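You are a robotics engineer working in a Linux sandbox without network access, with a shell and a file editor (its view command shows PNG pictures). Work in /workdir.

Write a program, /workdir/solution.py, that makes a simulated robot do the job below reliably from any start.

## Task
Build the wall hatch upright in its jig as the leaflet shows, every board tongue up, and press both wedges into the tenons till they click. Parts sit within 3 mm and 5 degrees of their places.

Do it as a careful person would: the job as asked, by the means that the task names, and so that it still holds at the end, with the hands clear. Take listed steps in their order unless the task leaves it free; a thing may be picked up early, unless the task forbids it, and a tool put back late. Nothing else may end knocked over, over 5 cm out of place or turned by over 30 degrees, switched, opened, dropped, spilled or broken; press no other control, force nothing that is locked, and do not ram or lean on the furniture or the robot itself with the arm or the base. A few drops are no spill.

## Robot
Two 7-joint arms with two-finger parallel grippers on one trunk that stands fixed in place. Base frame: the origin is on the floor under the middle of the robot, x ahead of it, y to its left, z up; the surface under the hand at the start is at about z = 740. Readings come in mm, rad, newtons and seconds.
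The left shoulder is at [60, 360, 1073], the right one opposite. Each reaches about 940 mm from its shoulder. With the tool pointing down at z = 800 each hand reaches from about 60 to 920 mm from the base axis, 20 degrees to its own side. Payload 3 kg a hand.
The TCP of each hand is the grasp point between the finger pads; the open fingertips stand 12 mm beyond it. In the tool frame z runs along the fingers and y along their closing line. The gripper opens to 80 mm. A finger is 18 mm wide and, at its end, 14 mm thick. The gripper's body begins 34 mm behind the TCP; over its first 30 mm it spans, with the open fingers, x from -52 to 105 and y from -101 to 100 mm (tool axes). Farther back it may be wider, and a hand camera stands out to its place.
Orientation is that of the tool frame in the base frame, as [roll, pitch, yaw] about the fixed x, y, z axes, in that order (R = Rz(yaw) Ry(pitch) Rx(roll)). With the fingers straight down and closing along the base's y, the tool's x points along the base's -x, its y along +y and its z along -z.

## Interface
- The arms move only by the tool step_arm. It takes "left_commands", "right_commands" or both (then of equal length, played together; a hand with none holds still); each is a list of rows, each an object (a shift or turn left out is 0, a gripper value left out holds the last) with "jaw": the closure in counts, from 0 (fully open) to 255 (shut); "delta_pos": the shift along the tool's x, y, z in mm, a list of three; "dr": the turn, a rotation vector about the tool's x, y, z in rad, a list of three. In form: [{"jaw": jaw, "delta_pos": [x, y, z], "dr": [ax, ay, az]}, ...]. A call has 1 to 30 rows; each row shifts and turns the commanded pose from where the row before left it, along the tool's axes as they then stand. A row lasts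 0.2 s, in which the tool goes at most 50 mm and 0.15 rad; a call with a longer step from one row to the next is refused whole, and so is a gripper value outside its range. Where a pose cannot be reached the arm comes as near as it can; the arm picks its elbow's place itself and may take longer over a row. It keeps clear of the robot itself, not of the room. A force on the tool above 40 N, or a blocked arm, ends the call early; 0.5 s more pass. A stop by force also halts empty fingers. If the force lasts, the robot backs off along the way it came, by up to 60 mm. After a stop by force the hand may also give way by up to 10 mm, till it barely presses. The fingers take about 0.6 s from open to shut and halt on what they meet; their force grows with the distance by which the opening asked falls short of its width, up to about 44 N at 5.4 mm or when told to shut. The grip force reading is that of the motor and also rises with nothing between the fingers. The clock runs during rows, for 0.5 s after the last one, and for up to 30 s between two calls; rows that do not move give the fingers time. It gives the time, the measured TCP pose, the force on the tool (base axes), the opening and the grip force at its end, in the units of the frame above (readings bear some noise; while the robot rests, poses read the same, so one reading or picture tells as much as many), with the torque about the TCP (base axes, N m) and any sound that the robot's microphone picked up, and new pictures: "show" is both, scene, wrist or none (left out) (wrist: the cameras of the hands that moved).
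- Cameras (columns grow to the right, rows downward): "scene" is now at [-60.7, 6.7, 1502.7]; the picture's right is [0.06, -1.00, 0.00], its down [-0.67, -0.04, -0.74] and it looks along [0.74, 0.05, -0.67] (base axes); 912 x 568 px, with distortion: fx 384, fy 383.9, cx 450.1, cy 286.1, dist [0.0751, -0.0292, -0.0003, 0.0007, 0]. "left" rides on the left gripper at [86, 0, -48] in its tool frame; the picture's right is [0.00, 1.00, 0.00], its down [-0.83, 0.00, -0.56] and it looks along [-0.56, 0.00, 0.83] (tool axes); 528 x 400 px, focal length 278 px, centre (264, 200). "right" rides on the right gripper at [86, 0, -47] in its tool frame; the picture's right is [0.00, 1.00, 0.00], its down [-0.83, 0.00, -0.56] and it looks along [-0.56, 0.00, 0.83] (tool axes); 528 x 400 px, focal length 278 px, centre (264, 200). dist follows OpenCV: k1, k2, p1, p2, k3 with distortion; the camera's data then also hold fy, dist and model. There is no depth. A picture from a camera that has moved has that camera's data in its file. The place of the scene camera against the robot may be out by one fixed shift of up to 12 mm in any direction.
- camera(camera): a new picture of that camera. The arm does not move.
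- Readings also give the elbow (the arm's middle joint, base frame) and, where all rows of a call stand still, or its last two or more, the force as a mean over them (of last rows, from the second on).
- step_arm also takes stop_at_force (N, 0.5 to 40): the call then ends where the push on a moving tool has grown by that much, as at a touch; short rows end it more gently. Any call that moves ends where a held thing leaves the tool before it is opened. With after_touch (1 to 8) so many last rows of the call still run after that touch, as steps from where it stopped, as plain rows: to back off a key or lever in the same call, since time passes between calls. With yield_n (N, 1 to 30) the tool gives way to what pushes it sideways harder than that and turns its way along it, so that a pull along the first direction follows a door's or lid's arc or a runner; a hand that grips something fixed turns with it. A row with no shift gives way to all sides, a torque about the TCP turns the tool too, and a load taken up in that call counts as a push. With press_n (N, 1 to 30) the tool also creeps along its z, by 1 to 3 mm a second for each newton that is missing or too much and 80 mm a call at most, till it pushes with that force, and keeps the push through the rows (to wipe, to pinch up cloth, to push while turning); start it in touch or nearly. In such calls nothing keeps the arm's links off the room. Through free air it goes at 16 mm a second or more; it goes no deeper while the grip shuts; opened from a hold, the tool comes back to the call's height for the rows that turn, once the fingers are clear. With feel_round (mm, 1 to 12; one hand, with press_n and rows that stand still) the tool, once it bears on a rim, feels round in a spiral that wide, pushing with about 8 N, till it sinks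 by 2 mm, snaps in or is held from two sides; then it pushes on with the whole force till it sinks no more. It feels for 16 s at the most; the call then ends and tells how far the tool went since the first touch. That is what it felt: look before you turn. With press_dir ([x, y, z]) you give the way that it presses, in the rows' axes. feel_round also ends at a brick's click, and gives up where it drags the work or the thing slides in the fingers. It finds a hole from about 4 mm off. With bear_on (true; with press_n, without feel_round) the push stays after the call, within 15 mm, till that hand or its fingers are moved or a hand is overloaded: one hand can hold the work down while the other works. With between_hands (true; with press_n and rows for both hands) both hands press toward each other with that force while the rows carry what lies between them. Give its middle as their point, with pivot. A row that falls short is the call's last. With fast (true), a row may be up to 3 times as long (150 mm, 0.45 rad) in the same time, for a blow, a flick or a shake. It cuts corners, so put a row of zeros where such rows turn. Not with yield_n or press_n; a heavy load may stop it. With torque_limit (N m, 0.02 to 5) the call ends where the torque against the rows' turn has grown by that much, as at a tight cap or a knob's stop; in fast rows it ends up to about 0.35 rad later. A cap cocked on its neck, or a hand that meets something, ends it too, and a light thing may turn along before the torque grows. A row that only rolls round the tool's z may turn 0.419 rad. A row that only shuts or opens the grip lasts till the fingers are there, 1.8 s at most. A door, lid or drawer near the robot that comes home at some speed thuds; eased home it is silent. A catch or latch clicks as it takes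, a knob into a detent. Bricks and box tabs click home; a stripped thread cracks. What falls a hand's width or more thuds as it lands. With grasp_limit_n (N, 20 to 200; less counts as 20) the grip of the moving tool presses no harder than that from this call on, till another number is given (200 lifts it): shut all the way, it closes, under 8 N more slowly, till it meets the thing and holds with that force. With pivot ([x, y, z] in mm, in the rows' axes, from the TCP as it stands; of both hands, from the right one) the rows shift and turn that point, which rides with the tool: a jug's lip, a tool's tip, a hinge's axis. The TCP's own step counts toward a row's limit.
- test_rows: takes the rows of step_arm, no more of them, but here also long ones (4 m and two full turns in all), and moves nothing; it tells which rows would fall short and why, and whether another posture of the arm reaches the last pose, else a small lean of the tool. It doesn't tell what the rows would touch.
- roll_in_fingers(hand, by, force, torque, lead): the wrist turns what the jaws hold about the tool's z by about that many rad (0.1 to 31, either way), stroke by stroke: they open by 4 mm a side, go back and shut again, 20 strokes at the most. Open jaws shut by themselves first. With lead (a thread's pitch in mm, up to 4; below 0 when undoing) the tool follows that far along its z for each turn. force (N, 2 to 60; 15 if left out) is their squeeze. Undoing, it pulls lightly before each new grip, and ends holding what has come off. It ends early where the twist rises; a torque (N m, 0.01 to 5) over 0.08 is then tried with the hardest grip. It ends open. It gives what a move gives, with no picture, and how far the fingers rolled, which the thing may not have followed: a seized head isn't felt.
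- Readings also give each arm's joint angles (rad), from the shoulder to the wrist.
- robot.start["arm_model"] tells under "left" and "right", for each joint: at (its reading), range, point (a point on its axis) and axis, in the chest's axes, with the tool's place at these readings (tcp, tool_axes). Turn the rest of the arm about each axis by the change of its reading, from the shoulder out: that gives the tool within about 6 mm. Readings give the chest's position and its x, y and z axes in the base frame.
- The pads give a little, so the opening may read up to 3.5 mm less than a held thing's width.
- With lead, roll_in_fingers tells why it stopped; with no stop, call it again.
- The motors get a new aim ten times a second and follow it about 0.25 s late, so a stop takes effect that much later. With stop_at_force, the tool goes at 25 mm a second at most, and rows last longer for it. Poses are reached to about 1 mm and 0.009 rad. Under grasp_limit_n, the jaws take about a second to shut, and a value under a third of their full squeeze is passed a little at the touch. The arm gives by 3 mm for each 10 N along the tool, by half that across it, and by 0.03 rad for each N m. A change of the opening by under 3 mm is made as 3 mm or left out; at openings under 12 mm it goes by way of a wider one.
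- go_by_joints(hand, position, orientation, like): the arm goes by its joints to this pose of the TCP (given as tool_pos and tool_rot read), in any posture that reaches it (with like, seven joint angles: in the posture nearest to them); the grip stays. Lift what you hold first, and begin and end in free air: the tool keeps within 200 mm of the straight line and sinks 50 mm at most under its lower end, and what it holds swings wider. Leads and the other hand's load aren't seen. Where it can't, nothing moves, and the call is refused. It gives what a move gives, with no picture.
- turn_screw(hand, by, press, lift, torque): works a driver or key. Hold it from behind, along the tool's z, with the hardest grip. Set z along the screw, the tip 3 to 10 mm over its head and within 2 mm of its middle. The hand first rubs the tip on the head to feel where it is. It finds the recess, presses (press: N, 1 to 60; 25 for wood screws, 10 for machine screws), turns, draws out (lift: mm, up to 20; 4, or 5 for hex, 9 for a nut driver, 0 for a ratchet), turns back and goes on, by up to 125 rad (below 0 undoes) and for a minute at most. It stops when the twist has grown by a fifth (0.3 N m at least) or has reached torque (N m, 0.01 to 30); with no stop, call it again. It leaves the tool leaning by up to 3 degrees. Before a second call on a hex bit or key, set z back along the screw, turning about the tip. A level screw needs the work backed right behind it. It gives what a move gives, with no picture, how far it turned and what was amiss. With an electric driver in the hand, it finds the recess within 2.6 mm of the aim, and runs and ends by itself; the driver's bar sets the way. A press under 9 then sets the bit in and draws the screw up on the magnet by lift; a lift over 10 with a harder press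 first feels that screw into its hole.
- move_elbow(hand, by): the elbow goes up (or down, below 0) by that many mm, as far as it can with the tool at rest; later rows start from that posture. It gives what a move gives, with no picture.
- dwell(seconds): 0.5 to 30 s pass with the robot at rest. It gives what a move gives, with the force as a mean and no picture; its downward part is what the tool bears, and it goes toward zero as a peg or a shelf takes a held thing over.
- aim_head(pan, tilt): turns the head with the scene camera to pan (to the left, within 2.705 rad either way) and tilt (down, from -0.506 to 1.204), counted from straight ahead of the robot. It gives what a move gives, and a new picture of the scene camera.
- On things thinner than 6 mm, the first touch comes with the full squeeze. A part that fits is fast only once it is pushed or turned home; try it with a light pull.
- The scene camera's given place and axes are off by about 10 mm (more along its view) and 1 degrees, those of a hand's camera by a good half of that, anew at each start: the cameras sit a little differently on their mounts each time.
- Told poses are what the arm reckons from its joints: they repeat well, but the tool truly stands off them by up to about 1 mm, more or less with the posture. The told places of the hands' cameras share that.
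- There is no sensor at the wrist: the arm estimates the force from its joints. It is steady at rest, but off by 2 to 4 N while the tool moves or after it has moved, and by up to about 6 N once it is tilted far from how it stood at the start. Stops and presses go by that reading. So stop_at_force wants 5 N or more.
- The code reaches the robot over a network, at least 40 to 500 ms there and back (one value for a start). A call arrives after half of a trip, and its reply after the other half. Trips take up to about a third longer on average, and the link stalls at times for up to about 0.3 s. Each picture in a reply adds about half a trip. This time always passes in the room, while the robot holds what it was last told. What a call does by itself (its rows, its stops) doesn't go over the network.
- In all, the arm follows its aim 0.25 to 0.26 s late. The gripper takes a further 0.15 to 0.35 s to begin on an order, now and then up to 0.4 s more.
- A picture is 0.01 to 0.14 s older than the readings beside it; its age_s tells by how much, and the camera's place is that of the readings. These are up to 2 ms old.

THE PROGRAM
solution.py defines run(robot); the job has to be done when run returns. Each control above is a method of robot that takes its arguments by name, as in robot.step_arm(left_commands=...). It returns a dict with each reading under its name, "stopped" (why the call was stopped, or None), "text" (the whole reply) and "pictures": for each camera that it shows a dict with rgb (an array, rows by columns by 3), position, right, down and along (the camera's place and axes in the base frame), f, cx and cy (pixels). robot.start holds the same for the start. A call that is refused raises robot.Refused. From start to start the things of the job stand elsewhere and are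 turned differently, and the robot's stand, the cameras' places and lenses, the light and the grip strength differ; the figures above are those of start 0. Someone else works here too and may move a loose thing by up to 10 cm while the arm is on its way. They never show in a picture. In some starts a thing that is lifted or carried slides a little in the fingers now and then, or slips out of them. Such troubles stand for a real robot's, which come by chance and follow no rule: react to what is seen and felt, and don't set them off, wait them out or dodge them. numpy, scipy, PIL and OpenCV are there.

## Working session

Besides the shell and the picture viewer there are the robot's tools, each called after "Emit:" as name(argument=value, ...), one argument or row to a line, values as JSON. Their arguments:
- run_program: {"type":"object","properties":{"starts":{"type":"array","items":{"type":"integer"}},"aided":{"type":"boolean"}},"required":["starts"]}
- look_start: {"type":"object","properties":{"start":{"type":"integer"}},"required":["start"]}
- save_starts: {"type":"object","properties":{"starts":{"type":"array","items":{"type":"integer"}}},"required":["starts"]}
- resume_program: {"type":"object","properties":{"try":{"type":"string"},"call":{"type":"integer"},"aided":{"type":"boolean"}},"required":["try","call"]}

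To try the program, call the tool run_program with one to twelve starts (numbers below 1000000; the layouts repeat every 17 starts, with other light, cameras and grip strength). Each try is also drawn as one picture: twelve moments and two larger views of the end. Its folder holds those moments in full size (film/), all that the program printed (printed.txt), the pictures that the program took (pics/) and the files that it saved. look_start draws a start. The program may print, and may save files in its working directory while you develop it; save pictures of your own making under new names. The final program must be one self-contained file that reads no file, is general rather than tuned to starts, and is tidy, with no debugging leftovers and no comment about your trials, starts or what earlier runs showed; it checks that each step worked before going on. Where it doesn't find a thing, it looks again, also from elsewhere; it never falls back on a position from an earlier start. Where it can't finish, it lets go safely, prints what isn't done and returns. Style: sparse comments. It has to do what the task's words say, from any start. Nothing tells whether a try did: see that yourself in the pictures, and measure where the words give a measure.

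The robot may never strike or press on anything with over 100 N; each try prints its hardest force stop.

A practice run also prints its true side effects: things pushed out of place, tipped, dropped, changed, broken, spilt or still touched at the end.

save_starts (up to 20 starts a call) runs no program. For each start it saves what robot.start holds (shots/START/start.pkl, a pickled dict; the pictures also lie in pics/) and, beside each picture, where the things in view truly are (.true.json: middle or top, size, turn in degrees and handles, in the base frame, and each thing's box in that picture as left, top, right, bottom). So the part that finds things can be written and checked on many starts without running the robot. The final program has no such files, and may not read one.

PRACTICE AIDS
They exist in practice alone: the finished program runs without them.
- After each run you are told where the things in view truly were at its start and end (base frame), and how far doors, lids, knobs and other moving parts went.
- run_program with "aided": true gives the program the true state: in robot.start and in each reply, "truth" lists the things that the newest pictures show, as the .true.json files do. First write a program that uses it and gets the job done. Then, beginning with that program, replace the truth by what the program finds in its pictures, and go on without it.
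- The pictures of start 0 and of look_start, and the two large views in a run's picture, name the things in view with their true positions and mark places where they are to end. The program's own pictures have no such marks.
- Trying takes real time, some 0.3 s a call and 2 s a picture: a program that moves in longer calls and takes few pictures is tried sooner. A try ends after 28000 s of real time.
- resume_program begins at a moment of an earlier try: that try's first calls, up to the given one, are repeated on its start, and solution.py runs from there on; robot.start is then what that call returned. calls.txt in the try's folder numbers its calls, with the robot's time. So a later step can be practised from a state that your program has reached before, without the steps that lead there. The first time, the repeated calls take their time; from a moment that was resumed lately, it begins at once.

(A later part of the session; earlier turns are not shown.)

```bash
cd /workdir && cat src/d_fit.py src/e_find.py
```

```text
# ---------------------------------------------------------------- fitting shapes to pictures

CONTRASTS = np.float32([[0.33, 1.5, 0], [0.33, -1.5, 0.7], [0.33, 0, -0.7]])


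Outline = collections.namedtuple('Outline', 'points pixels normals pixels_per_mm lengthwise rim')


class View:
    """One picture and the camera's pose for it."""

    def __init__(self, picture, pose, blockers, bench_tint=0.0):
        self.pose, self.blockers, self.rgb, self.bench_tint = pose, blockers, picture['rgb'], bench_tint
        self.focal, self.centre = picture['f'], np.array([picture['cx'], picture['cy']]) - 0.5
        self.size = np.array(self.rgb.shape[1::-1])

    def smooth(self):
        return cv2.GaussianBlur(self.rgb.astype(np.float32), (0, 0), 0.6) + 20

    def tints(self):
        return -np.diff(np.log(cv2.GaussianBlur(self.smooth, (0, 0), 0.8)))

    def tints_at(self, points):
        """The tints, against the bench's, where some points lie in the picture, and which of them lie in it."""
        pixels, shown = self.project(points)
        return self.tints[tuple(np.int32(pixels.clip(0, self.size - 1) + 0.5).T[::-1])] - self.bench_tint, shown

    def project(self, points):
        seen = carry(inv(self.pose), points)
        pixels = seen[..., :2] / np.maximum(seen[..., 2:], 1) * self.focal + self.centre
        return pixels, (seen[..., 2] > 12) & (abs(pixels - self.size / 2) < self.size / 2 - 3).all(-1)

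    def shows(self, points, boxes):
        return self.project(points)[1] & ~hidden(self.pose[:3, 3], points, np.concatenate([self.blockers, boxes]))

    def rays(self, pixels):
        return np.append((pixels - self.centre) / self.focal, np.ones_like(pixels[..., :1]), -1) @ self.pose[:3, :3].T

    def outline(self, thing, others, spacing=5.0):
        """The edge points of a thing that this view should show, so many pixels apart."""
        kind, eye = thing.kind, self.pose[:3, 3]
        points = carry(thing.pose, kind.points)
        pixels, shown = self.project(points)
        steps = self.project(points + EDGE_STEP * kind.tangents @ thing.pose[:3, :3].T)[0] - pixels
        n = np.nonzero(shown & (np.diff(np.cumsum(norm(steps, axis=1) * shown) // spacing, prepend=0) > 0))[0]
        toward = unit(carry(inv(thing.pose), eye) - kind.points[n])
        n = n[~kind.contains(kind.points[n, None] + toward[:, None] * np.geomspace(0.3, 200, 22)[:, None]).any(1)]
        blockers = np.concatenate([self.blockers, boxes_of(t for t in others if t is not thing)])
        for nearer, margin in ((2, 0), (10, MARGIN)):
            n = n[~hidden(eye, points[n] + nearer * unit(eye - points[n]), grown(blockers, margin))]
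        normals, depths = unit(steps[n, ::-1] * [1, -1]), (points[n] - eye) @ self.pose[:3, 2]
        slopes = np.column_stack([normals * self.focal, -(normals * (pixels[n] - self.centre)).sum(1)]) / depths[:, None]
        rim = (kind.faces[n] @ carry(inv(thing.pose), eye) < (kind.faces[n] @ kind.points[n, :, None])[..., 0]).any(1)
        return Outline(points[n], pixels[n], normals, slopes @ self.pose[:3, :3].T, abs(kind.tangents[n] @ kind.length) > 0.9, rim)

    def edges_near(self, pixels, normals, reach):
        """Offsets along the normals and strengths of the few clearest edges."""
        offsets = np.arange(-2 * reach - 2, 2 * reach + 3) / 2
        across = pixels[:, None] + offsets[:, None] * normals[:, None]
        profiles = sum(sample(self.smooth, across + k * normals[:, None, ::-1] * [1, -1]) for k in (-3, -1.5, 0, 1.5, 3))
        slope = norm((profiles[:, 2:] - profiles[:, :-2]) / cv2.blur(profiles, (13, 1))[:, 1:-1] @ CONTRASTS, axis=2)
        before, here, after = slope[:, :-2], slope[:, 1:-1], slope[:, 2:]
        places = offsets[2:-2] + 0.25 * (after - before) / np.maximum(2 * here - before - after, 1e-6)
        strengths = edge_strength(here) * ((here > before) & (here >= after))
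        best = np.argsort(-strengths, axis=1)[:, :2 + reach // 4]
        return np.take_along_axis(places.clip(-99, 99), best, 1), np.take_along_axis(strengths, best, 1)


def matches(tints, colour):
    return (abs(tints - colour[0]) < colour[1]).all(-1)


def sample(image, pixels):
    return cv2.remap(image, pixels.astype(np.float32), None, cv2.INTER_LINEAR, borderMode=cv2.BORDER_REPLICATE)


def edge_strength(slope):
    excess = np.maximum(slope - 0.012, 0)
    return excess / (excess + 0.05)


class Doubt:
    """An unknown move shared by some things or views: its spread in mm and degrees, in a frame for each."""

    def __init__(self, spread, *owners):
        self.spread = np.append(np.broadcast_to(spread[0], 3), np.radians(np.broadcast_to(spread[1], 3)))
        self.frames = dict(owners)


MISS, HIT, BLUR = 0.35, 5.0, 0.7
MARGIN, SHAPE_ERROR, TRUST = 1.5, 0.3, 0.15


def agreement(moves, places, strengths, blur):
    """How likely each edge found in the picture is the expected one, and the gaps to them."""
    gaps = places - moves[..., None]
    return HIT * BLUR / blur * strengths * np.exp(-0.5 * (gaps / blur) ** 2), gaps


def settle(J, places, strengths, sharpest, at, tries):
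    """The best values of the unknowns, in units of their spreads, where J tells how they move the edges from at."""
    J, places, strengths, sharpest = (v.astype(np.float32) for v in (J, places, strengths, sharpest[:, None]))
    reach = np.float32(abs(places[strengths > 0]).max(initial=1))
    wide = sharpest + np.minimum(norm(J, axis=1), reach / 2)[:, None] / 4

    def merit(z, blur, rows=slice(None)):
        odds = agreement((z - at).astype(np.float32) @ J[rows].T, places[rows], strengths[rows], blur[rows])[0]
        return np.log(MISS + odds.sum(-1)).mean(-1) * len(J) * TRUST / 2 - 0.5 * (z ** 2).sum(-1)

    z = at[None]
    if tries > 1:
        drawn = RANDOM.normal(size=(60 * tries, len(at))) * RANDOM.uniform(0.2, 1.3, (60 * tries, 1))
        z = np.vstack([at, drawn[np.argsort(-merit(drawn, wide, slice(0, None, 1 + len(J) // 250)))[:tries]]])
    for share in np.linspace(1, -0.4, 14).clip(0):
        blur = sharpest * (wide / sharpest) ** np.float32(share)
        odds, gaps = agreement((z - at).astype(np.float32) @ J.T, places, strengths, blur)
        weights = odds / (MISS + odds.sum(-1, keepdims=True)) * TRUST / blur ** 2
        normal = (J.T * weights.sum(-1)[:, None]) @ J + np.eye(len(at))
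        z = z + np.linalg.solve(normal, ((weights * gaps).sum(-1) @ J - z)[..., None])[..., 0]
    return z[merit(z, sharpest).argmax()]


def motion(points, owner, doubts):
    """How points that ride with an owner move for each unknown: (points, 3, unknowns)."""
    moves = np.zeros((len(points), 3, len(doubts), 6))
    for i, doubt in enumerate(doubts):
        if owner in doubt.frames:
            axes, origin = doubt.frames[owner][:3, :3], doubt.frames[owner][:3, 3]
            moves[:, :, i, :3], moves[:, :, i, 3:] = axes, np.cross(axes.T, (points - origin)[:, None]).swapaxes(1, 2)
            moves[:, :, i] *= doubt.spread
    return moves.reshape(len(points), 3, 6 * len(doubts))


def sensitivity(view, thing, line, doubts):
    """How many pixels each point of an outline moves for each unknown."""
    return (line.pixels_per_mm[:, None] @ (motion(line.points, thing, doubts) - motion(line.points, view, doubts)))[:, 0]


def wobble(view):
    """Doubt about where the arm held the camera."""
    return Doubt((0.8, 0.15), (view, view.pose))


def information(view, things, doubts, others):
    """What a picture from there should tell about the unknowns."""
    doubts = doubts + [wobble(view)]
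    H = np.diag([0.0] * 6 * (len(doubts) - 1) + [1.0] * 6)
    for thing in things:
        line = view.outline(thing, others, 10)
        J = sensitivity(view, thing, line, doubts) / np.hypot(1.2, 0.6 * norm(line.pixels_per_mm, axis=1))[:, None]
        H += (J.T * np.where(line.rim, 1, 0.3)) @ J
    return H[:-6, :-6] - H[:-6, -6:] @ inv(H[-6:, -6:]) @ H[-6:, :-6]


def fit(views, things, doubts, others, tries=24):
    """Moves things and views within their doubts, so that the things' edges fall on those in the pictures."""
    before = {owner: owner.pose for doubt in doubts for owner in doubt.frames}
    z = np.zeros(6 * len(doubts))
    for reach in (36, 6, 3):
        lines = [(view, thing, view.outline(thing, {*things, *others}, 9 if reach > 6 else 5)) for view in views for thing in things]
        lines = [row for row in lines if len(row[2].points)]
        if not lines:
            return
        J = np.concatenate([sensitivity(*row, doubts) for row in lines])
        near = int(min(reach, 3 + 2.5 * np.percentile(norm(J, axis=1), 90)))
        places, strengths = map(np.concatenate, zip(*(view.edges_near(line.pixels, line.normals, near) for view, _, line in lines)))
        blur = np.concatenate([np.hypot(BLUR, SHAPE_ERROR * norm(line.pixels_per_mm, axis=1)) for _, _, line in lines])
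        z = settle(J, places, strengths, blur, z, tries if reach > 6 else 1)
        for owner, pose in before.items():
            owner.pose = pose
        for doubt, values in zip(doubts, z.reshape(-1, 6)):
            for owner, F in doubt.frames.items():
                owner.pose = F @ twist(values * doubt.spread) @ inv(F) @ owner.pose


class Evidence(collections.namedtuple('Evidence', 'odds long_edges short_edges colour')):
    @property
    def speaks_against(self):
        return self.long_edges < 0.33 or self.short_edges < 0.22 or self.colour < 0.75

    @property
    def convinces(self):
        return self.odds > 10 and not self.speaks_against

    @property
    def refutes(self):
        return self.long_edges < 0.25 or self.colour < 0.5 and self.long_edges < 0.5


def evidence(views, thing, others):
    """The log odds that the pictures show a thing, and the shares of its edges and colour that show (nan: out of sight)."""
    odds, long_edges, short_edges, colour = 0.0, [], [], []
    body, taken = carry(thing.pose, thing.kind.inside), boxes_of(t for t in others if t is not thing)
    for view in views:
        line = view.outline(thing, others)
        line = Outline(*(column[depth_in(line.points, taken) < -1.5] for column in line))
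        if len(line.points):
            places, strengths = view.edges_near(line.pixels, line.normals, 3)
            odds += np.log(MISS + agreement(np.zeros(len(places)), places, strengths, BLUR)[0].sum(1)).sum()
            hits = (strengths * np.exp(-0.5 * places ** 2)).max(1)
            long_edges.extend(hits[line.lengthwise & line.rim])
            short_edges.extend(hits[~line.lengthwise & line.rim])
            colour.extend(matches(view.tints_at(body[view.shows(body, taken)])[0], thing.kind.colour))
    return Evidence(odds, *(np.mean(shares) if len(shares) > 7 else np.nan for shares in (long_edges, short_edges, colour)))


# ---------------------------------------------------------------- finding things

BINS = 12
OUTLOOKS = unit(RANDOM.normal(size=(300, 3)))


@functools.lru_cache(24)
def edge_strengths(view):
    """How clear an edge is near each pixel, for each direction."""
    logs = np.log(view.smooth) @ CONTRASTS
    gx, gy = cv2.Sobel(logs, -1, 1, 0, scale=1 / 8), cv2.Sobel(logs, -1, 0, 1, scale=1 / 8)
    y, x = np.mgrid[-5:6, -5:6]
    maps = []
    for angle in np.arange(BINS) * np.pi / BINS:
        c, s = np.float32([np.cos(angle), np.sin(angle)])
        along, across = x * c + y * s, y * c - x * s
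        streak = np.exp(-along ** 2 / 14 - across ** 2 / 0.4)
        a, b = (cv2.filter2D(g, -1, streak / streak.sum()) for g in (gx, gy))
        slope, crosswise = (np.sqrt(g ** 2 @ np.ones(3, np.float32)) for g in (b * c - a * s, a * c + b * s))
        ridge = slope >= cv2.dilate(slope, np.uint8((abs(along) < 0.6) & (abs(across) < 1.5)))
        maps.append(cv2.GaussianBlur(cv2.dilate(edge_strength(slope - 1.5 * crosswise) * ridge, np.ones((3, 3))), (0, 0), 0.7))
    return np.uint8(np.array(maps) * 255)


class Clues:
    """The edges of one colour that a picture shows beside the known things."""

    def __init__(self, view, colour, known):
        self.view, eye = view, view.pose[:3, 3]
        rows, columns = np.mgrid[1:view.size[1]:3, 1:view.size[0]:3]
        far = eye + 1000 * view.rays(np.stack([columns, rows], -1).reshape(-1, 2))
        free = np.uint8(~hidden(eye, far, view.blockers)).reshape(rows.shape)
        free = cv2.resize(free, view.size, interpolation=cv2.INTER_NEAREST)
        for thing in known:
            free[tuple(np.int32(view.outline(thing, known, 1).pixels + 0.5).T[::-1])] = 0
        free = cv2.erode(free, np.ones((5, 5)))
        coloured = cv2.dilate(cv2.medianBlur(np.uint8(matches(view.tints - view.bench_tint, colour)), 3), np.ones((7, 7)))
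        odds = np.int8(50 * np.log(MISS + np.linspace(0, 3, 256)))
        self.odds = np.pad(odds[edge_strengths(view) * coloured] * np.int8(free), ((0, 0), (1, 1), (1, 1)))
        grey = np.uint8(np.clip(110 * np.log(view.smooth[..., 1] / 27), 0, 255))
        ends = cv2.createLineSegmentDetector().detect(grey)[0]
        ends = np.zeros((0, 2, 2)) if ends is None else ends.reshape(-1, 2, 2)
        useful = sample(free * coloured, np.linspace(ends[:, 0], ends[:, 1], 9)).mean(0) > 0.4 if len(ends) else False
        self.segments = unit(view.rays(ends[useful & (norm(ends[:, 0] - ends[:, 1], axis=1) > 15)]))
        self.planes = unit(np.cross(self.segments[:, 0], self.segments[:, 1]))

    def look_up(self, poses, points, tangents):
        """The log odds of edges at some points, for each of many poses."""
        view = self.view
        lens = np.array([[view.focal, 0, view.centre[0] + 1.5], [0, view.focal, view.centre[1] + 1.5], [0, 0, 1]])
        P = np.float32(lens @ (inv(view.pose) @ poses)[:, :3]).swapaxes(0, 1)
        (u, v, w), (du, dv, dw) = P[..., :3] @ np.float32(points.T) + P[..., 3:], P[..., :3] @ np.float32(tangents.T)
        u, v = u / w.clip(1), v / w.clip(1)
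        bins = np.int32(np.arctan2(dv - v * dw, du - u * dw) * (BINS / np.pi) + BINS + 0.5) % BINS
        return self.odds[bins, np.int32(v.clip(0, view.size[1] + 1)), np.int32(u.clip(0, view.size[0] + 1))] / np.float32(50)


@functools.cache
def sketch(kind):
    """A few of a kind's edge points, with the short edges well represented, and how well each shows from each side."""

    def showing(n, ways):
        facing = (kind.faces[n] @ ways.T > 0).all(1).T
        return ~kind.contains(kind.points[n, None] + ways[:, None, None] * np.geomspace(0.3, 200, 14)[:, None]).any(2) * (1 - 0.7 * facing)

    lengthwise = abs(kind.tangents @ kind.length) > 0.9
    weights = showing(slice(None), OUTLOOKS[:30]).mean(0) ** 2 * np.where(lengthwise, 2 / lengthwise.sum(), 1 / (~lengthwise).sum())
    n = np.searchsorted(np.cumsum(weights), (np.arange(160) + 0.5) / 160 * weights.sum())
    return kind.points[n], kind.tangents[n], np.float32(showing(n, OUTLOOKS))


def likeness(clues, kind, poses):
    points, tangents, showing = sketch(kind)
    total = np.zeros(len(poses))
    for clue, n in itertools.product(clues, np.array_split(np.arange(len(poses)), 1 + len(poses) // 1000)):
        toward = ((clue.view.pose[:3, 3] - poses[n, :3, 3])[:, None] @ poses[n, :3, :3])[:, 0] - kind.middle
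        total[n] += (clue.look_up(poses[n], points, tangents) * showing[(toward @ OUTLOOKS.T).argmax(1)]).sum(1)
    return total


def straight_edges(clues, region, longest):
    """Frames, z along the edge, on the straight edges that several pictures show within a box."""
    lines = [np.zeros((0, 2, 3))]
    for a, b in itertools.permutations(clues, 2):
        i, j = np.nonzero(abs(a.planes @ b.planes.T) < 0.985)
        eye, other_eye, planes = a.view.pose[:3, 3], b.view.pose[:3, 3], b.planes[j, None]
        ends = eye + (planes @ (other_eye - eye) / ((a.segments[i] * planes).sum(2) + 1e-9))[..., None] * a.segments[i]
        sides = (np.cross(b.segments[j], (ends.mean(1) - other_eye)[:, None]) * planes).sum(2)
        lengths = norm(ends[:, 0] - ends[:, 1], axis=1)
        lines.append(ends[(sides[:, 0] > 0) & (sides[:, 1] < 0) & (depth_in(ends, [region]) > 0).all(1)
                          & (lengths > 0.1 * longest + 10) & (lengths < longest + 8)])
    lines = np.concatenate(lines)
    middles, ways = lines.mean(1), lines[:, 1] - lines[:, 0]
    stretched = np.zeros((len(lines), 4, 4))
    stretched[:, :3, 2], stretched[:, :3, 3], stretched[:, 3, 3] = ways, middles, 1
    merit = sum(clue.look_up(stretched, np.linspace(-Z, Z, 16) * 0.55, np.tile(Z, (16, 1))).mean(1) for clue in clues)
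    merit, ways, found = merit * norm(ways, axis=1) ** 0.5, unit(ways), []
    while len(found) < 120 and merit.max(initial=0) > 0:
        i = merit.argmax()
        found.append(aimed(middles[i], ways[i], np.cross(Z + 1e-3, ways[i])))
        merit[(norm(np.cross(lines - middles[i], ways[i]), axis=2).max(1) < 2) & (norm(middles - middles[i], axis=1) < longest / 2)] = 0
    return np.reshape(found, (-1, 4, 4))


def along_edges(kind, lines):
    """Poses that lay one of the kind's long edges on one of the lines."""
    across = np.cross(X, kind.length)
    corners = [aimed(carry(kind.hull[0], a * X + b * across), c * kind.length, X)
               for a in (1, -1) for b in (1, -1) for c in (1, -1)[:3 - len(kind.flips)]]
    rolls = np.array([turn(Z, roll) for roll in range(0, 360, 15)])
    return (lines[:, None, None] @ rolls[:, None] @ inv(corners)).reshape(-1, 4, 4)


def leeway(kind, mm):
    """Spreads of shift and turn, in the part's axes, that move its edges by about so much."""
    return mm, np.degrees(mm / np.where(kind.length, 20, kind.size.max() / 2))


def shaken(kind, poses, mm, count=50):
    """Each pose and some others near it."""
    draws = RANDOM.normal(size=(2, len(poses), count, 3)) * np.linspace(0, 1.3, count)[:, None]
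    shifts, turns = (draw * spread for draw, spread in zip(draws, leeway(kind, mm)))
    moves = np.tile(np.eye(4), (len(poses), count, 1, 1))
    moves[..., :3, 3] = shifts
    moves[..., :3, :3] = Rotation.from_rotvec(turns.reshape(-1, 3), degrees=True).as_matrix().reshape(-1, count, 3, 3)
    return poses[:, None] @ frame(kind.middle) @ moves @ frame(-kind.middle)


def best_guesses(clues, kind, poses, ground=None, count=4):
    """Thins out and improves rough poses of a kind down to a few; with ground, to those that rest on these boxes."""

    def best_of(choices, keep):
        flat = choices.reshape(-1, 4, 4)
        merit = np.full(len(flat), -np.inf)
        n = slice(None) if ground is None else abs(clearance(flat[:, None] @ kind.hull[:1], ground, 20.0) - 1.5) < 7.5
        merit[n] = likeness(clues, kind, flat[n])
        merit = merit.reshape(choices.shape[:2])
        poses, merit, kept = choices[np.arange(len(choices)), merit.argmax(1)], merit.max(1), []
        marks = (poses @ kind.hull[0])[:, :3] @ [[1, -1, 1], [1, -1, -1], [1, -1, 1], [1, 1, 1]]
        while len(kept) < keep and merit.max() > -np.inf:
            kept.append(merit.argmax())
            merit[norm(marks - marks[kept[-1]], axis=1).max(1) < 5] = -np.inf
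        return poses[kept]

    slides = np.array([frame(kind.length * d) for d in np.arange(-40, 41) * kind.size.max() / 90])
    poses = best_of(poses[:, None], 25 * count) if len(poses) else poses
    for mm, keep in ((1.8, 6), (1.2, 3), (0.7, 1)):
        if len(poses):
            poses = best_of(poses[:, None] @ slides, 2 * keep * count)
            poses = best_of(shaken(kind, poses, mm), keep * count)
    return poses


def refit(views, thing, others, mm=1.5):
    fit(views, [thing], [Doubt(leeway(thing.kind, mm), (thing, thing.pose @ frame(thing.kind.middle)))], others, tries=6)


def gap_between(thing, pose):
    """How far a thing's corners are from where they would be at another pose."""
    corners = carry(thing.kind.hull[0], CORNERS)
    return min(norm(carry(thing.pose @ flip, corners) - carry(pose, corners), axis=1).max() for flip in thing.kind.flips)


def identify(views, guess, kinds, others):
    """The best reading of a guess: as any look-alike kind, either way round."""
    readings = []
    for kind, half_turn in itertools.product(kinds, [np.eye(4)] + [turn(axis, 180) for axis in (X, Y, Z)]):
        if kind.colour == guess.kind.colour and sorted(kind.size)[:2] == sorted(guess.kind.size)[:2]:
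            thing = Thing(kind, guess.pose @ guess.kind.core @ half_turn @ inv(kind.core))
            if not any(t.kind is kind and gap_between(t, thing.pose) < 5 for t in readings):
                readings.append(thing)
    for thing in readings:
        refit(views, thing, others)
    return max(readings, key=lambda thing: evidence(views, thing, others).odds)


def find_part(views, kinds, known, bench, region):
    """The likeliest part of one of the kinds in the pictures, besides the known things."""
    ground, guesses = [bench, *grown(boxes_of(known), -2)], []
    for colour in {kind.colour for kind in kinds}:
        clues = [Clues(view, colour, known) for view in views]
        for kind in (kind for kind in kinds if kind.colour == colour):
            seeds = along_edges(kind, straight_edges(clues, region, kind.size.max()))
            guesses += [Thing(kind, pose) for pose in best_guesses(clues, kind, seeds, ground)]
    for guess in guesses:
        refit(views, guess, known)
    verdicts = {guess: evidence(views, guess, known) for guess in guesses}
    for guess in sorted(guesses, key=lambda guess: -verdicts[guess].odds):
        if verdicts[guess].colour > 0.7 and verdicts[guess].odds > 0:
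            thing = identify(views, guess, kinds, known)
            if evidence(views, thing, known).convinces:
                return thing
    return None


CELL, REACH = 4, 950


def bench_grid(height):
    return np.stack([*np.mgrid[400:1250:CELL, -800:800:CELL], np.full((213, 400), height)], -1)


def from_above(views, colour, height):
    """For each cell of a level grid over the bench, how many views show the colour there, and how many show the cell."""
    grid = bench_grid(height)
    coloured, shown = np.zeros((2, *grid.shape[:2]), np.float32)
    for view in views:
        tints, inside = view.tints_at(grid.reshape(-1, 3))
        coloured += (inside & matches(tints, colour)).reshape(shown.shape)
        shown += inside.reshape(shown.shape)
    return coloured, shown


def bench_tint(view, table):
    tints, shown = view.tints_at(bench_grid(table)[50:150, 75:-75].reshape(-1, 3))
    return view.bench_tint + np.median(tints[shown], 0) if shown.any() else view.bench_tint


def find_fixture(views, kind, known, table):
    """A rough pose for a green fixture, by its footprint."""
    grid, foot = bench_grid(table + 14), carry(kind.hull[0], -Z)[2]
    green, shown = from_above(views, GREEN, table + 14)
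    green = green / shown.clip(1) * (depth_in(grid - Z * 10, boxes_of(known)) < -25)
    green *= grid[..., 0] < REACH
    offsets = np.stack([*np.mgrid[-50:51, -50:51] * CELL, np.full((101, 101), foot + 4)], -1)
    best, pose = 0, None
    for yaw in range(-88, 90, 4):
        depth = depth_in(carry(turn(Z, -yaw), offsets), kind.hull[:3] @ np.diag([1, 1, 100, 1]))
        template = (depth > 0) - 0.5 * ((depth < -8) & (depth > -25))
        score = cv2.filter2D(np.float32(green), -1, template / (depth > 0).sum(), borderType=cv2.BORDER_CONSTANT)
        if score.max() > best:
            x, y, _ = grid.reshape(-1, 3)[score.argmax()]
            best, pose = score.max(), shift(x, y, table - foot) @ turn(Z, yaw)
    return Thing(kind, pose) if best > 0.2 else None
```

```bash
cd /workdir && cat src/f_plan.py src/g_move.py
```

```text
# ---------------------------------------------------------------- planning

HOVER, SLACK, HANDOVER_COST = 55, 9, 4.0
TILTS = (0, 7, 11, 15, -12, 22, -24, 33)


def line(A, B, spacing=16):
    """Poses from just after A to B, which differ by a shift."""
    n = int(1 + norm(B[:3, 3] - A[:3, 3]) / spacing)
    return [A + (B - A) * (i + 1) / n for i in range(n)]


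def swept(boxes, distance):
    """The tool's boxes, stretched over a move back along its axis."""
    half = abs(boxes[..., :3, :3]).sum(-1) + Z * distance / 2
    result = np.zeros_like(boxes)
    result[..., [0, 1, 2], [0, 1, 2]], result[..., 3] = half, boxes[..., 3] - np.append(Z * distance / 2, 0)
    return result


def hands_for(widths):
    shapes = {w: hand_boxes(w + SLACK) for w in set(widths)}
    return np.array([shapes[w] for w in widths])


def tilted(tools, degrees):
    """Tool poses tipped out of the closing plane, so that the wrist comes nearer to the robot."""
    axes = unit(np.cross(tools[..., :3, 1], Z))
    axes *= np.where(axes[..., 1:2] > 0, -1, 1)
    result = tools.copy()
    result[..., :3, :3] = Rotation.from_rotvec(axes * degrees, degrees=True).as_matrix() @ tools[..., :3, :3]
    return result


def way_out(tools, rise):
    """Where the open hand goes from a placed part: up, or back if it came from the side."""
    result = tools.copy()
    result[..., :3, 3] += np.where(tools[..., 2, 2, None] < -0.6, Z * rise, -45 * tools[..., :3, 2])
    return result


def top_spots(part, points):
    """Where verticals through some points within a part come out on top."""
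    return points + Z * (depth_in(points[:, None] + np.arange(300)[:, None] * Z, part.boxes) > 0).sum(1)[:, None]


class Seat:
    """A place in the hatch. The part goes from a staging point to above its place, then down by depth."""

    def __init__(self, name, kind, place, depth, supports, staging=(0, 0, 14), falls=(0,)):
        self.name, self.kind, self.place, self.depth, self.supports = name, kind, place, depth, supports
        self.staging, self.falls, self.misfits = np.array(staging), falls, 0

    def path(self, flip, fall):
        goal = self.place() @ flip
        above = shift(0, 0, self.depth + 4) @ goal
        staging = shift(*self.staging) @ above
        return np.array([staging] + line(staging, above) + line(above, shift(0, 0, fall) @ goal))

    def home(self, part):
        return min((self.place() @ flip for flip in self.kind.flips), key=lambda pose: norm(pose - part.pose))

    def heights(self, part):
        """How far the part's marks stand above their places."""
        return (carry(part.pose, self.kind.marks) - carry(self.home(part), self.kind.marks))[:, 2]

    def holds(self, part):
        """Whether the part is in the seat, if only part way down."""
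        heights = self.heights(part)
        gap = gap_between(part, shift(0, 0, heights.mean()) @ self.place())
        return gap < 8 + min(np.ptp(heights) / 2, 10) and -8 < heights.min() and heights.max() < self.depth - 2


class Planner:
    """Finds grips, postures and free ways among the things on the bench."""

    def __init__(self, robot):
        self.arms = left, right = Arm(robot, 'left'), Arm(robot, 'right')
        left.other, right.other = right, left
        self.things, self.placed, self.setbacks = [], {}, 0
        self.table, self.front, self.sides = 740.0, 600.0, (-400, 400)
        self.unexplored, self.searching = [box((REACH, 1400), 900, (self.table, self.table + 280))], True

    @property
    def bench(self):
        return box((-400, 1400), 900, (0, self.table))

    def missing(self):
        return PARTS - collections.Counter(t.kind for t in self.things)

    def loose(self, *kinds):
        taken = [*self.placed.values(), *(arm.load for arm in self.arms)]
        return [t for t in self.things if t.kind in (kinds or PARTS) and t not in taken]

    def obstacles(self, *but):
        room = [self.bench, box(80, 80, (0, 1700)), box((1160, 1400), 900, (0, 2000)), *self.unexplored]
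        if self.searching:
            room.append(box((self.front - 40, 1400), 900, (0, self.table + 60)))
        return np.concatenate([room, boxes_of(t for t in self.things if t not in but)])

    def rate(self, arm, paths, on_tool, fixed, least=1.0, ample=7.0):
        """Cost and starting posture for each straight tool path (n, m, 4, 4); infinite where it can't be done."""
        costs, starts = np.full(len(paths), np.inf), np.zeros((len(paths), 7))
        on_tool = np.broadcast_to(on_tool, (len(paths), *on_tool.shape[-3:]))
        n = np.nonzero(arm.within_reach(paths).all(1))[0]
        room = np.full(len(paths), ample)
        for step in paths.swapaxes(0, 1)[::-1]:
            if len(n):
                room[n] = np.minimum(room[n], clearance(step[n, None] @ on_tool[n], fixed, ample))
                n = n[room[n] > least]
        if not len(n):
            return costs, starts
        first, good = arm.postures(paths[n, 0])
        n, first = np.repeat(n, good.shape[1])[good.ravel()], first[good]
        q, strain, room = first, arm.strain(first), room[n]
        for step in paths.swapaxes(0, 1):
            if len(n):
                q, good = arm.solve(step[n], q, 4)
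                room = np.minimum(room, clearance(arm.boxes(q, HAND[:0]), fixed, ample))
                strain = np.maximum(strain, arm.strain(q))
                n, first, q, strain, room = (v[good & (room > least)] for v in (n, first, q, strain, room))
        whim = RANDOM.uniform(0, 0.4 * min(self.setbacks, 5), len(paths))
        total = strain + (1 - room / ample) + 0.02 * norm(first - arm.q, axis=1) + whim[n]
        order = np.argsort(-total)
        costs[n[order]], starts[n[order]] = total[order], first[order]
        return costs, starts

    def lift_for(self, part):
        """How far a part has to rise to come free."""
        lifts = np.arange(HOVER, 280, 20)
        gaps = clearance(np.array([shift(0, 0, lift - 10) @ part.boxes for lift in lifts]), self.obstacles(part))
        return lifts[(gaps > -2).argmax()]

    def rate_picks(self, arm, part, tilt, least=1.0):
        kind, lift = part.kind, self.lift_for(part)
        tools = tilted(part.pose @ kind.grips, tilt)
        bites = kind.widths / 2 * abs(np.sin(np.radians(tilt))) <= np.maximum(kind.depths - 7, 0)
        n = np.nonzero(bites & (tools[:, 2, 2] < -0.55))[0]
        paths = np.stack([shift(0, 0, h) @ tools[n] for h in np.linspace(lift, 0, 2 + lift // 20)], 1)
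        costs, starts = np.full(len(tools), np.inf), np.zeros((len(tools), 7))
        if len(n):
            hands = hands_for(kind.widths[n] + abs(tilt) / 2)
            costs[n], starts[n] = self.rate(arm, paths, hands, self.obstacles(part), least)
        return costs, starts

    def rate_placings(self, arm, part, seat, grips, widths):
        """For each grip the best way to the seat: cost, starting posture and (flip, fall)."""
        ways, results = list(itertools.product(part.kind.flips, seat.falls)), []
        for flip, fall in ways:
            paths = seat.path(flip, fall) @ grips[:, None]
            if not fall:
                paths = np.concatenate([paths, way_out(paths[:, -1:], 0)], 1)
            costs, starts = self.rate(arm, paths, hands_for(widths), self.obstacles(part))
            results.append((costs + fall / 40, starts))
        costs, starts = (np.array(v) for v in zip(*results))
        best = costs.argmin(0)
        return costs.min(0), starts[best, np.arange(len(grips))], [ways[i] for i in best]

    @staticmethod
    def room_beside(kind, grip, width):
        """Cost of each of a kind's grips for its nearness to a hand that already holds the part."""
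        gap = clearance(kind.grips[:, None] @ swept(hands_for(kind.widths), HOVER),
                        grip @ swept(hand_boxes(width + SLACK), HOVER), 25.0)
        return np.where(gap > 6, 1 - gap / 25, np.inf)

    def costs_to_go(self, seats, part):
        """Yields what each grip of each arm costs from there on, allowing one more handover each time."""
        kind = part.kind
        costs = {arm: kind.costs + np.min([self.rate_placings(arm, part, seat, kind.grips, kind.widths)[0]
                                           for seat in seats], 0) for arm in self.arms}
        for _ in range(3):
            yield costs
            before, costs = costs, dict(costs)
            for arm in self.arms:
                takers = before[arm.other]
                for i in np.argsort(takers + RANDOM.exponential(0.7, len(takers)))[:12]:
                    if np.isfinite(takers[i]):
                        beside = self.room_beside(kind, kind.grips[i], kind.widths[i])
                        costs[arm] = np.minimum(costs[arm], kind.costs + beside + takers[i] + HANDOVER_COST)

    def plan_pick(self, parts, seats, least=1.0):
        """The best of (part, arm, number of the grip, tilt, posture above it), if there is any."""
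        stages = itertools.tee(self.costs_to_go(seats, parts[0]), len(TILTS))
        for tilt, costs_to_go in zip(TILTS, stages):
            picks = {(part, arm): self.rate_picks(arm, part, tilt, least) for part in parts for arm in self.arms}
            if all(np.isinf(costs).all() for costs, _ in picks.values()):
                continue
            for to_go in costs_to_go:
                part, arm = min(picks, key=lambda k: (picks[k][0] + to_go[k[1]]).min())
                costs = picks[part, arm][0] + to_go[arm]
                if np.isfinite(costs.min()):
                    return part, arm, costs.argmin(), tilt, picks[part, arm][1][costs.argmin()]
        return None

    def plan_press(self, part, points, way):
        """How shut fingertips can bear on a part and go on by way: (arm, posture, path), if they can.

        They come down over one of the points, the earlier the better.
        """
        spots, options = top_spots(part, points), []
        ranks, yaws, leans, offsets = (RANDOM.choice(values, 1200) for values in
                                       (len(points), 360, both((0, 10, 20, 30, 40, 55)), (0, 0, 0, 4, 8, 12, 15)))
        edges = 9 * np.clip(leans / 20, -1, 1) - np.where(leans < 0, -offsets, offsets)
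        tools = np.array([frame(spots[rank]) @ turn(Z, yaw) @ turn(Y, 180 + lean) @ shift(edge, 0, -12)
                          for rank, yaw, lean, edge in zip(ranks, yaws, leans, edges.clip(-9, 9))])
        moves = [Z * HOVER, Z * 20, *np.linspace(0 * way, way, 2 + int(norm(way) / 25)), way + Z * 30]
        paths = np.stack([frame(move) @ tools for move in moves], 1)
        for arm in self.arms:
            costs, starts = self.rate(arm, paths, hand_boxes(0), self.obstacles(part))
            costs += 0.7 * ranks + abs(leans) / 25 + offsets / 5
            options.append((costs.min(), arm, starts[costs.argmin()], paths[costs.argmin()]))
        cost, *best = min(options, key=lambda option: option[0])
        return best if np.isfinite(cost) else None

    def drags(self, part):
        """The level moves that a part is free to make, as (cost, way); they cost less the more room they win."""
        fixed, raised = self.obstacles(part), shift(0, 0, 3) @ part.boxes
        tall = fixed[fixed[:, 2, 3] + abs(fixed[:, 2, :3]).sum(1) > part.middle[2]]
        heading, tight = unit(part.pose[:3, :3] @ part.kind.length * [1, 1, 0]), clearance(raised, fixed, 0.0)
        for angle, length in itertools.product(np.arange(0, 360, 22.5), (25, 45, 70, 100, 140, 190, 240)):
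            way = carry(turn(Z, angle), heading * length)
            stops = np.array([frame(step) @ raised for step in np.linspace(0 * way, way, length // 5)])
            x, y, _ = part.middle + way
            on_bench = x > self.front + 10 and self.sides[0] < y < self.sides[1]
            if on_bench and tight > -4 and clearance(stops, fixed, 0.0).min() > tight - 0.5:
                yield length / 100 - clearance(stops[-1], tall, 30.0) / 10 + max(x - REACH + 120, 0) / 40, way

    def plan_nudge(self, parts, seats):
        """A drag of one of the parts, or of a neighbour, that should bring one within grasp: (part, way, press)."""
        *_, to_go = self.costs_to_go(seats, parts[0])

        def helps(moved, way):
            before, moved.pose = moved.pose, frame(way) @ moved.pose
            found = any(np.isfinite(self.rate_picks(arm, part, tilt)[0] + to_go[arm]).any()
                        for tilt in (0, 15) for part in parts for arm in self.arms)
            moved.pose = before
            return found

        near = [t for t in self.loose() if clearance(t.boxes, boxes_of(parts)) < 30]
        options = [(cost + 2 * (t not in parts) + RANDOM.uniform(0, 0.3 * self.setbacks), t, way)
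                   for t in near for cost, way in self.drags(t)]
        options = [option[1:] for option in sorted(options, key=lambda option: option[0])[:50]]
        helpful = ((part, way) for part, way in options if helps(part, way * 1.1) and helps(part, way * 0.75))
        for part, way in itertools.chain(helpful, options[:15]):
            along = part.pose[:3, :3] @ (part.kind.length * part.kind.size)
            if press := self.plan_press(part, part.middle + np.outer((0, 0.1, -0.1, 0.25, -0.25), along), way):
                return part, way, press
        return None

    def plan_handover(self, giver, seats):
        """The part's pose in the air, the number of the taker's grip, and both arms' postures."""
        part, kind, taker = giver.load, giver.load.kind, giver.other
        beside, fixed = self.room_beside(kind, giver.grip, giver.width), self.obstacles(part)
        poses = np.tile(np.eye(4), (1500, 1, 1))
        poses[:, :3, :3] = Rotation.random(len(poses), RANDOM).as_matrix()
        middles = RANDOM.uniform([self.front + 20, -90, self.table + 130], [self.front + 110, 90, self.table + 300], (len(poses), 3))
        poses[:, :3, 3] = middles - poses[:, :3, :3] @ kind.middle
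        poses = poses[clearance(poses[:, None] @ kind.hull, fixed) > 30]
        backs = np.array([shift(0, 0, -d) for d in np.linspace(0, HOVER, 3)])
        poses = poses[(poses @ giver.grip)[:, 2, 2] < 0.2]
        giving, q_giver = self.rate(giver, (poses @ giver.grip)[:, None] @ backs, hand_boxes(giver.width), fixed, 15, 30)
        giving += (poses @ kind.hull[0])[:, :3, 3] @ [-1 / 80, 0, 1 / 150]
        for to_go in self.costs_to_go(seats, part):
            costs = to_go[taker] + beside
            for i in np.argsort(costs)[:min(6, np.isfinite(costs).sum())]:
                taking, q_taker = self.rate(taker, (poses @ kind.grips[i])[:, None] @ backs[::-1], hand_boxes(60), fixed, 15, 30)
                total = giving + taking
                for n in np.argsort(total)[:min(10, np.isfinite(total).sum())]:
                    if clearance(taker.boxes(q_taker[n], HAND), giver.boxes(q_giver[n], HAND)) > 25:
                        return poses[n], i, q_giver[n], q_taker[n]
        raise Trouble(f'no way to pass the {kind.name} to the other hand')

    def plan_rest(self, arm):
        """A tool pose that lays the load on a free spot of the bench, and the posture above it."""
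        fixed = self.obstacles(arm.load)
        draws = RANDOM.uniform([self.front + 50, self.sides[0], 0, -60], [REACH - 80, self.sides[1], 360, 60], (1500, 4))
        tools = np.array([shift(x, y) @ turn(Z, yaw) @ turn(Y, 180 + lean) for x, y, yaw, lean in draws])
        boxes = tools[:, None] @ arm.on_tool
        tools[:, 2, 3] += self.table + 3 - (boxes[..., 2, 3] - abs(boxes[..., 2, :3]).sum(-1)).min(1)
        loads = tools[:, None] @ inv(arm.grip) @ arm.load.kind.hull
        paths = np.stack([shift(0, 0, HOVER) @ tools, tools], 1)
        costs, starts = self.rate(arm, paths, hand_boxes(arm.width + SLACK), fixed)
        costs += loads[:, 0, 2, 3] / 5 + 50 * np.exp(-clearance(loads, fixed[1:]).clip(0) / 10)
        if np.isinf(costs.min()):
            raise Trouble(f'no place to put the {arm.load.kind.name} down')
        return tools[costs.argmin()], starts[costs.argmin()]

    def plan_route(self, arm, goal):
        """Postures from here to the goal, with free straight ways in joint space between them."""
        fixed, on_tool = np.concatenate([self.obstacles(arm.load), arm.other.body]), arm.on_tool
        ends = np.array([arm.q, goal])

        def room(q):
            gap = clearance(arm.boxes(q, on_tool), fixed, 25.0)
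            if arm.load:
                middle = arm.reach(q) @ inv(arm.grip) @ np.append(arm.load.kind.middle, 1)
                gap = np.minimum(gap, middle[:, 0] - self.front + 25)
            return gap

        def length(a, b):
            return norm((a - b) * [1, 1, 0.7, 0.7, 0.4, 0.4, 0.2], axis=-1)

        def free(a, b):
            a, b = np.broadcast_arrays(a, b)
            n, steps = np.arange(len(a)), int(4 + 45 * length(a, b).max(initial=0))
            for shares in np.array_split(RANDOM.permutation(steps + 1) / steps, 6):
                q = a[n, None] + shares[:, None] * (b - a)[n, None]
                needed = np.minimum(22, (tight + 35 * length(q[:, :, None], ends)).min(2))
                n = n[(room(q.reshape(-1, 7)).reshape(needed.shape) > needed).all(1)]
            return n

        def stride(a, b):
            return length(a, b) + norm((arm.reach(a) - arm.reach(b))[..., :3, 3], axis=-1) / 200

        tight = np.minimum(room(ends), 14) - 1.5
        if len(free(ends[:1], ends[1:])):
            return ends
        for spread in (0.15, 0.25, 0.4, 0.6, 0.3, 0.8):
            blend = np.clip(RANDOM.uniform(-0.4, 1.4, (240, 1)), 0, 1)
            vias = arm.q + blend * (goal - arm.q) + spread * RANDOM.uniform(0.3, 1, (240, 1)) * RANDOM.normal(size=(240, 7))
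            vias = np.clip(vias, arm.low + 0.1, arm.high - 0.1)
            vias = vias[room(vias) > 22]
            first, last = vias[free(arm.q, vias)], vias[free(goal, vias)]
            total = stride(arm.q, first)[:, None] + stride(first[:, None], last) + stride(last, goal)
            a, b = np.repeat(first, len(last), 0), np.tile(last, (len(first), 1))
            for batch in np.array_split(np.argsort(total.ravel() + 0.2 * (a != b).any(1))[:600], 10):
                for i in batch[free(a[batch], b[batch])]:
                    return np.array([arm.q, a[i], b[i], goal])
        return None


class Mover(Planner):
    """Carries out planned moves."""

    def travel(self, arm, q, pose):
        self.make_room(arm, q)
        route = self.plan_route(arm, q)
        if route is None and not arm.other.load:
            self.park(arm.other)
            route = self.plan_route(arm, q)
        if route is None:
            raise Trouble(f'no free way for the {arm.name} arm')
        stops = []
        for a, b in itertools.pairwise(route):
            stops += list(np.linspace(a, b, 1 + int(np.ceil((abs(b - a) * [1, 1, 1, 1, 0.6, 0.6, 0.4]).max() / 0.8)))[1:])
        for stop in stops[:-1]:
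            arm.swing(stop, arm.reach(stop))
        arm.swing(q, pose)

    def make_room(self, arm, q):
        if not arm.other.load and clearance(arm.boxes(q, arm.on_tool), arm.other.body, 60) < 35:
            self.park(arm.other)

    def park(self, arm):
        pose = aimed((self.front - 110, 430 * arm.side, self.table + 330), -Z, Y)
        if norm(arm.pose - pose) > 5:
            costs, starts = self.rate(arm, pose[None, None], arm.on_tool, self.obstacles(arm.load))
            if np.isfinite(costs[0]) and self.plan_route(arm, starts[0]) is not None:
                self.travel(arm, starts[0], pose)

    def viewpoints(self, arm, target, outlooks, keep_clear=HAND[:0]):
        """The reachable ones of some camera poses, as (cost, posture, tool pose).

        An outlook is (distance, swing, rise, roll); the swing counts from the robot's side of the target toward the arm's.
        """
        tools = []
        for distance, swing, rise, roll in outlooks:
            way = carry(turn(Z, -swing * arm.side) @ turn(Y, rise), -X)
            tools.append(aimed(target + distance * way, -way, -Z) @ turn(Z, roll) @ inv(arm.mount))
        fixed = np.concatenate([self.obstacles(), keep_clear])
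        costs, starts = self.rate(arm, np.array(tools)[:, None], hand_boxes(80), fixed, 20, 40)
        return [option for option in zip(costs, starts, tools) if np.isfinite(option[0])]

    def post(self, arm, options):
        """Takes an empty hand to the best viewpoint that there is a way to; tells whether it got there."""
        for _, q, tool in sorted(options, key=lambda option: option[0])[:3]:
            try:
                if q is not None:
                    self.travel(arm, q, tool)
                    if arm.width < 75:
                        arm.jaws(80)
                return True
            except Lost:
                raise
            except Trouble:
                continue
        return False
```

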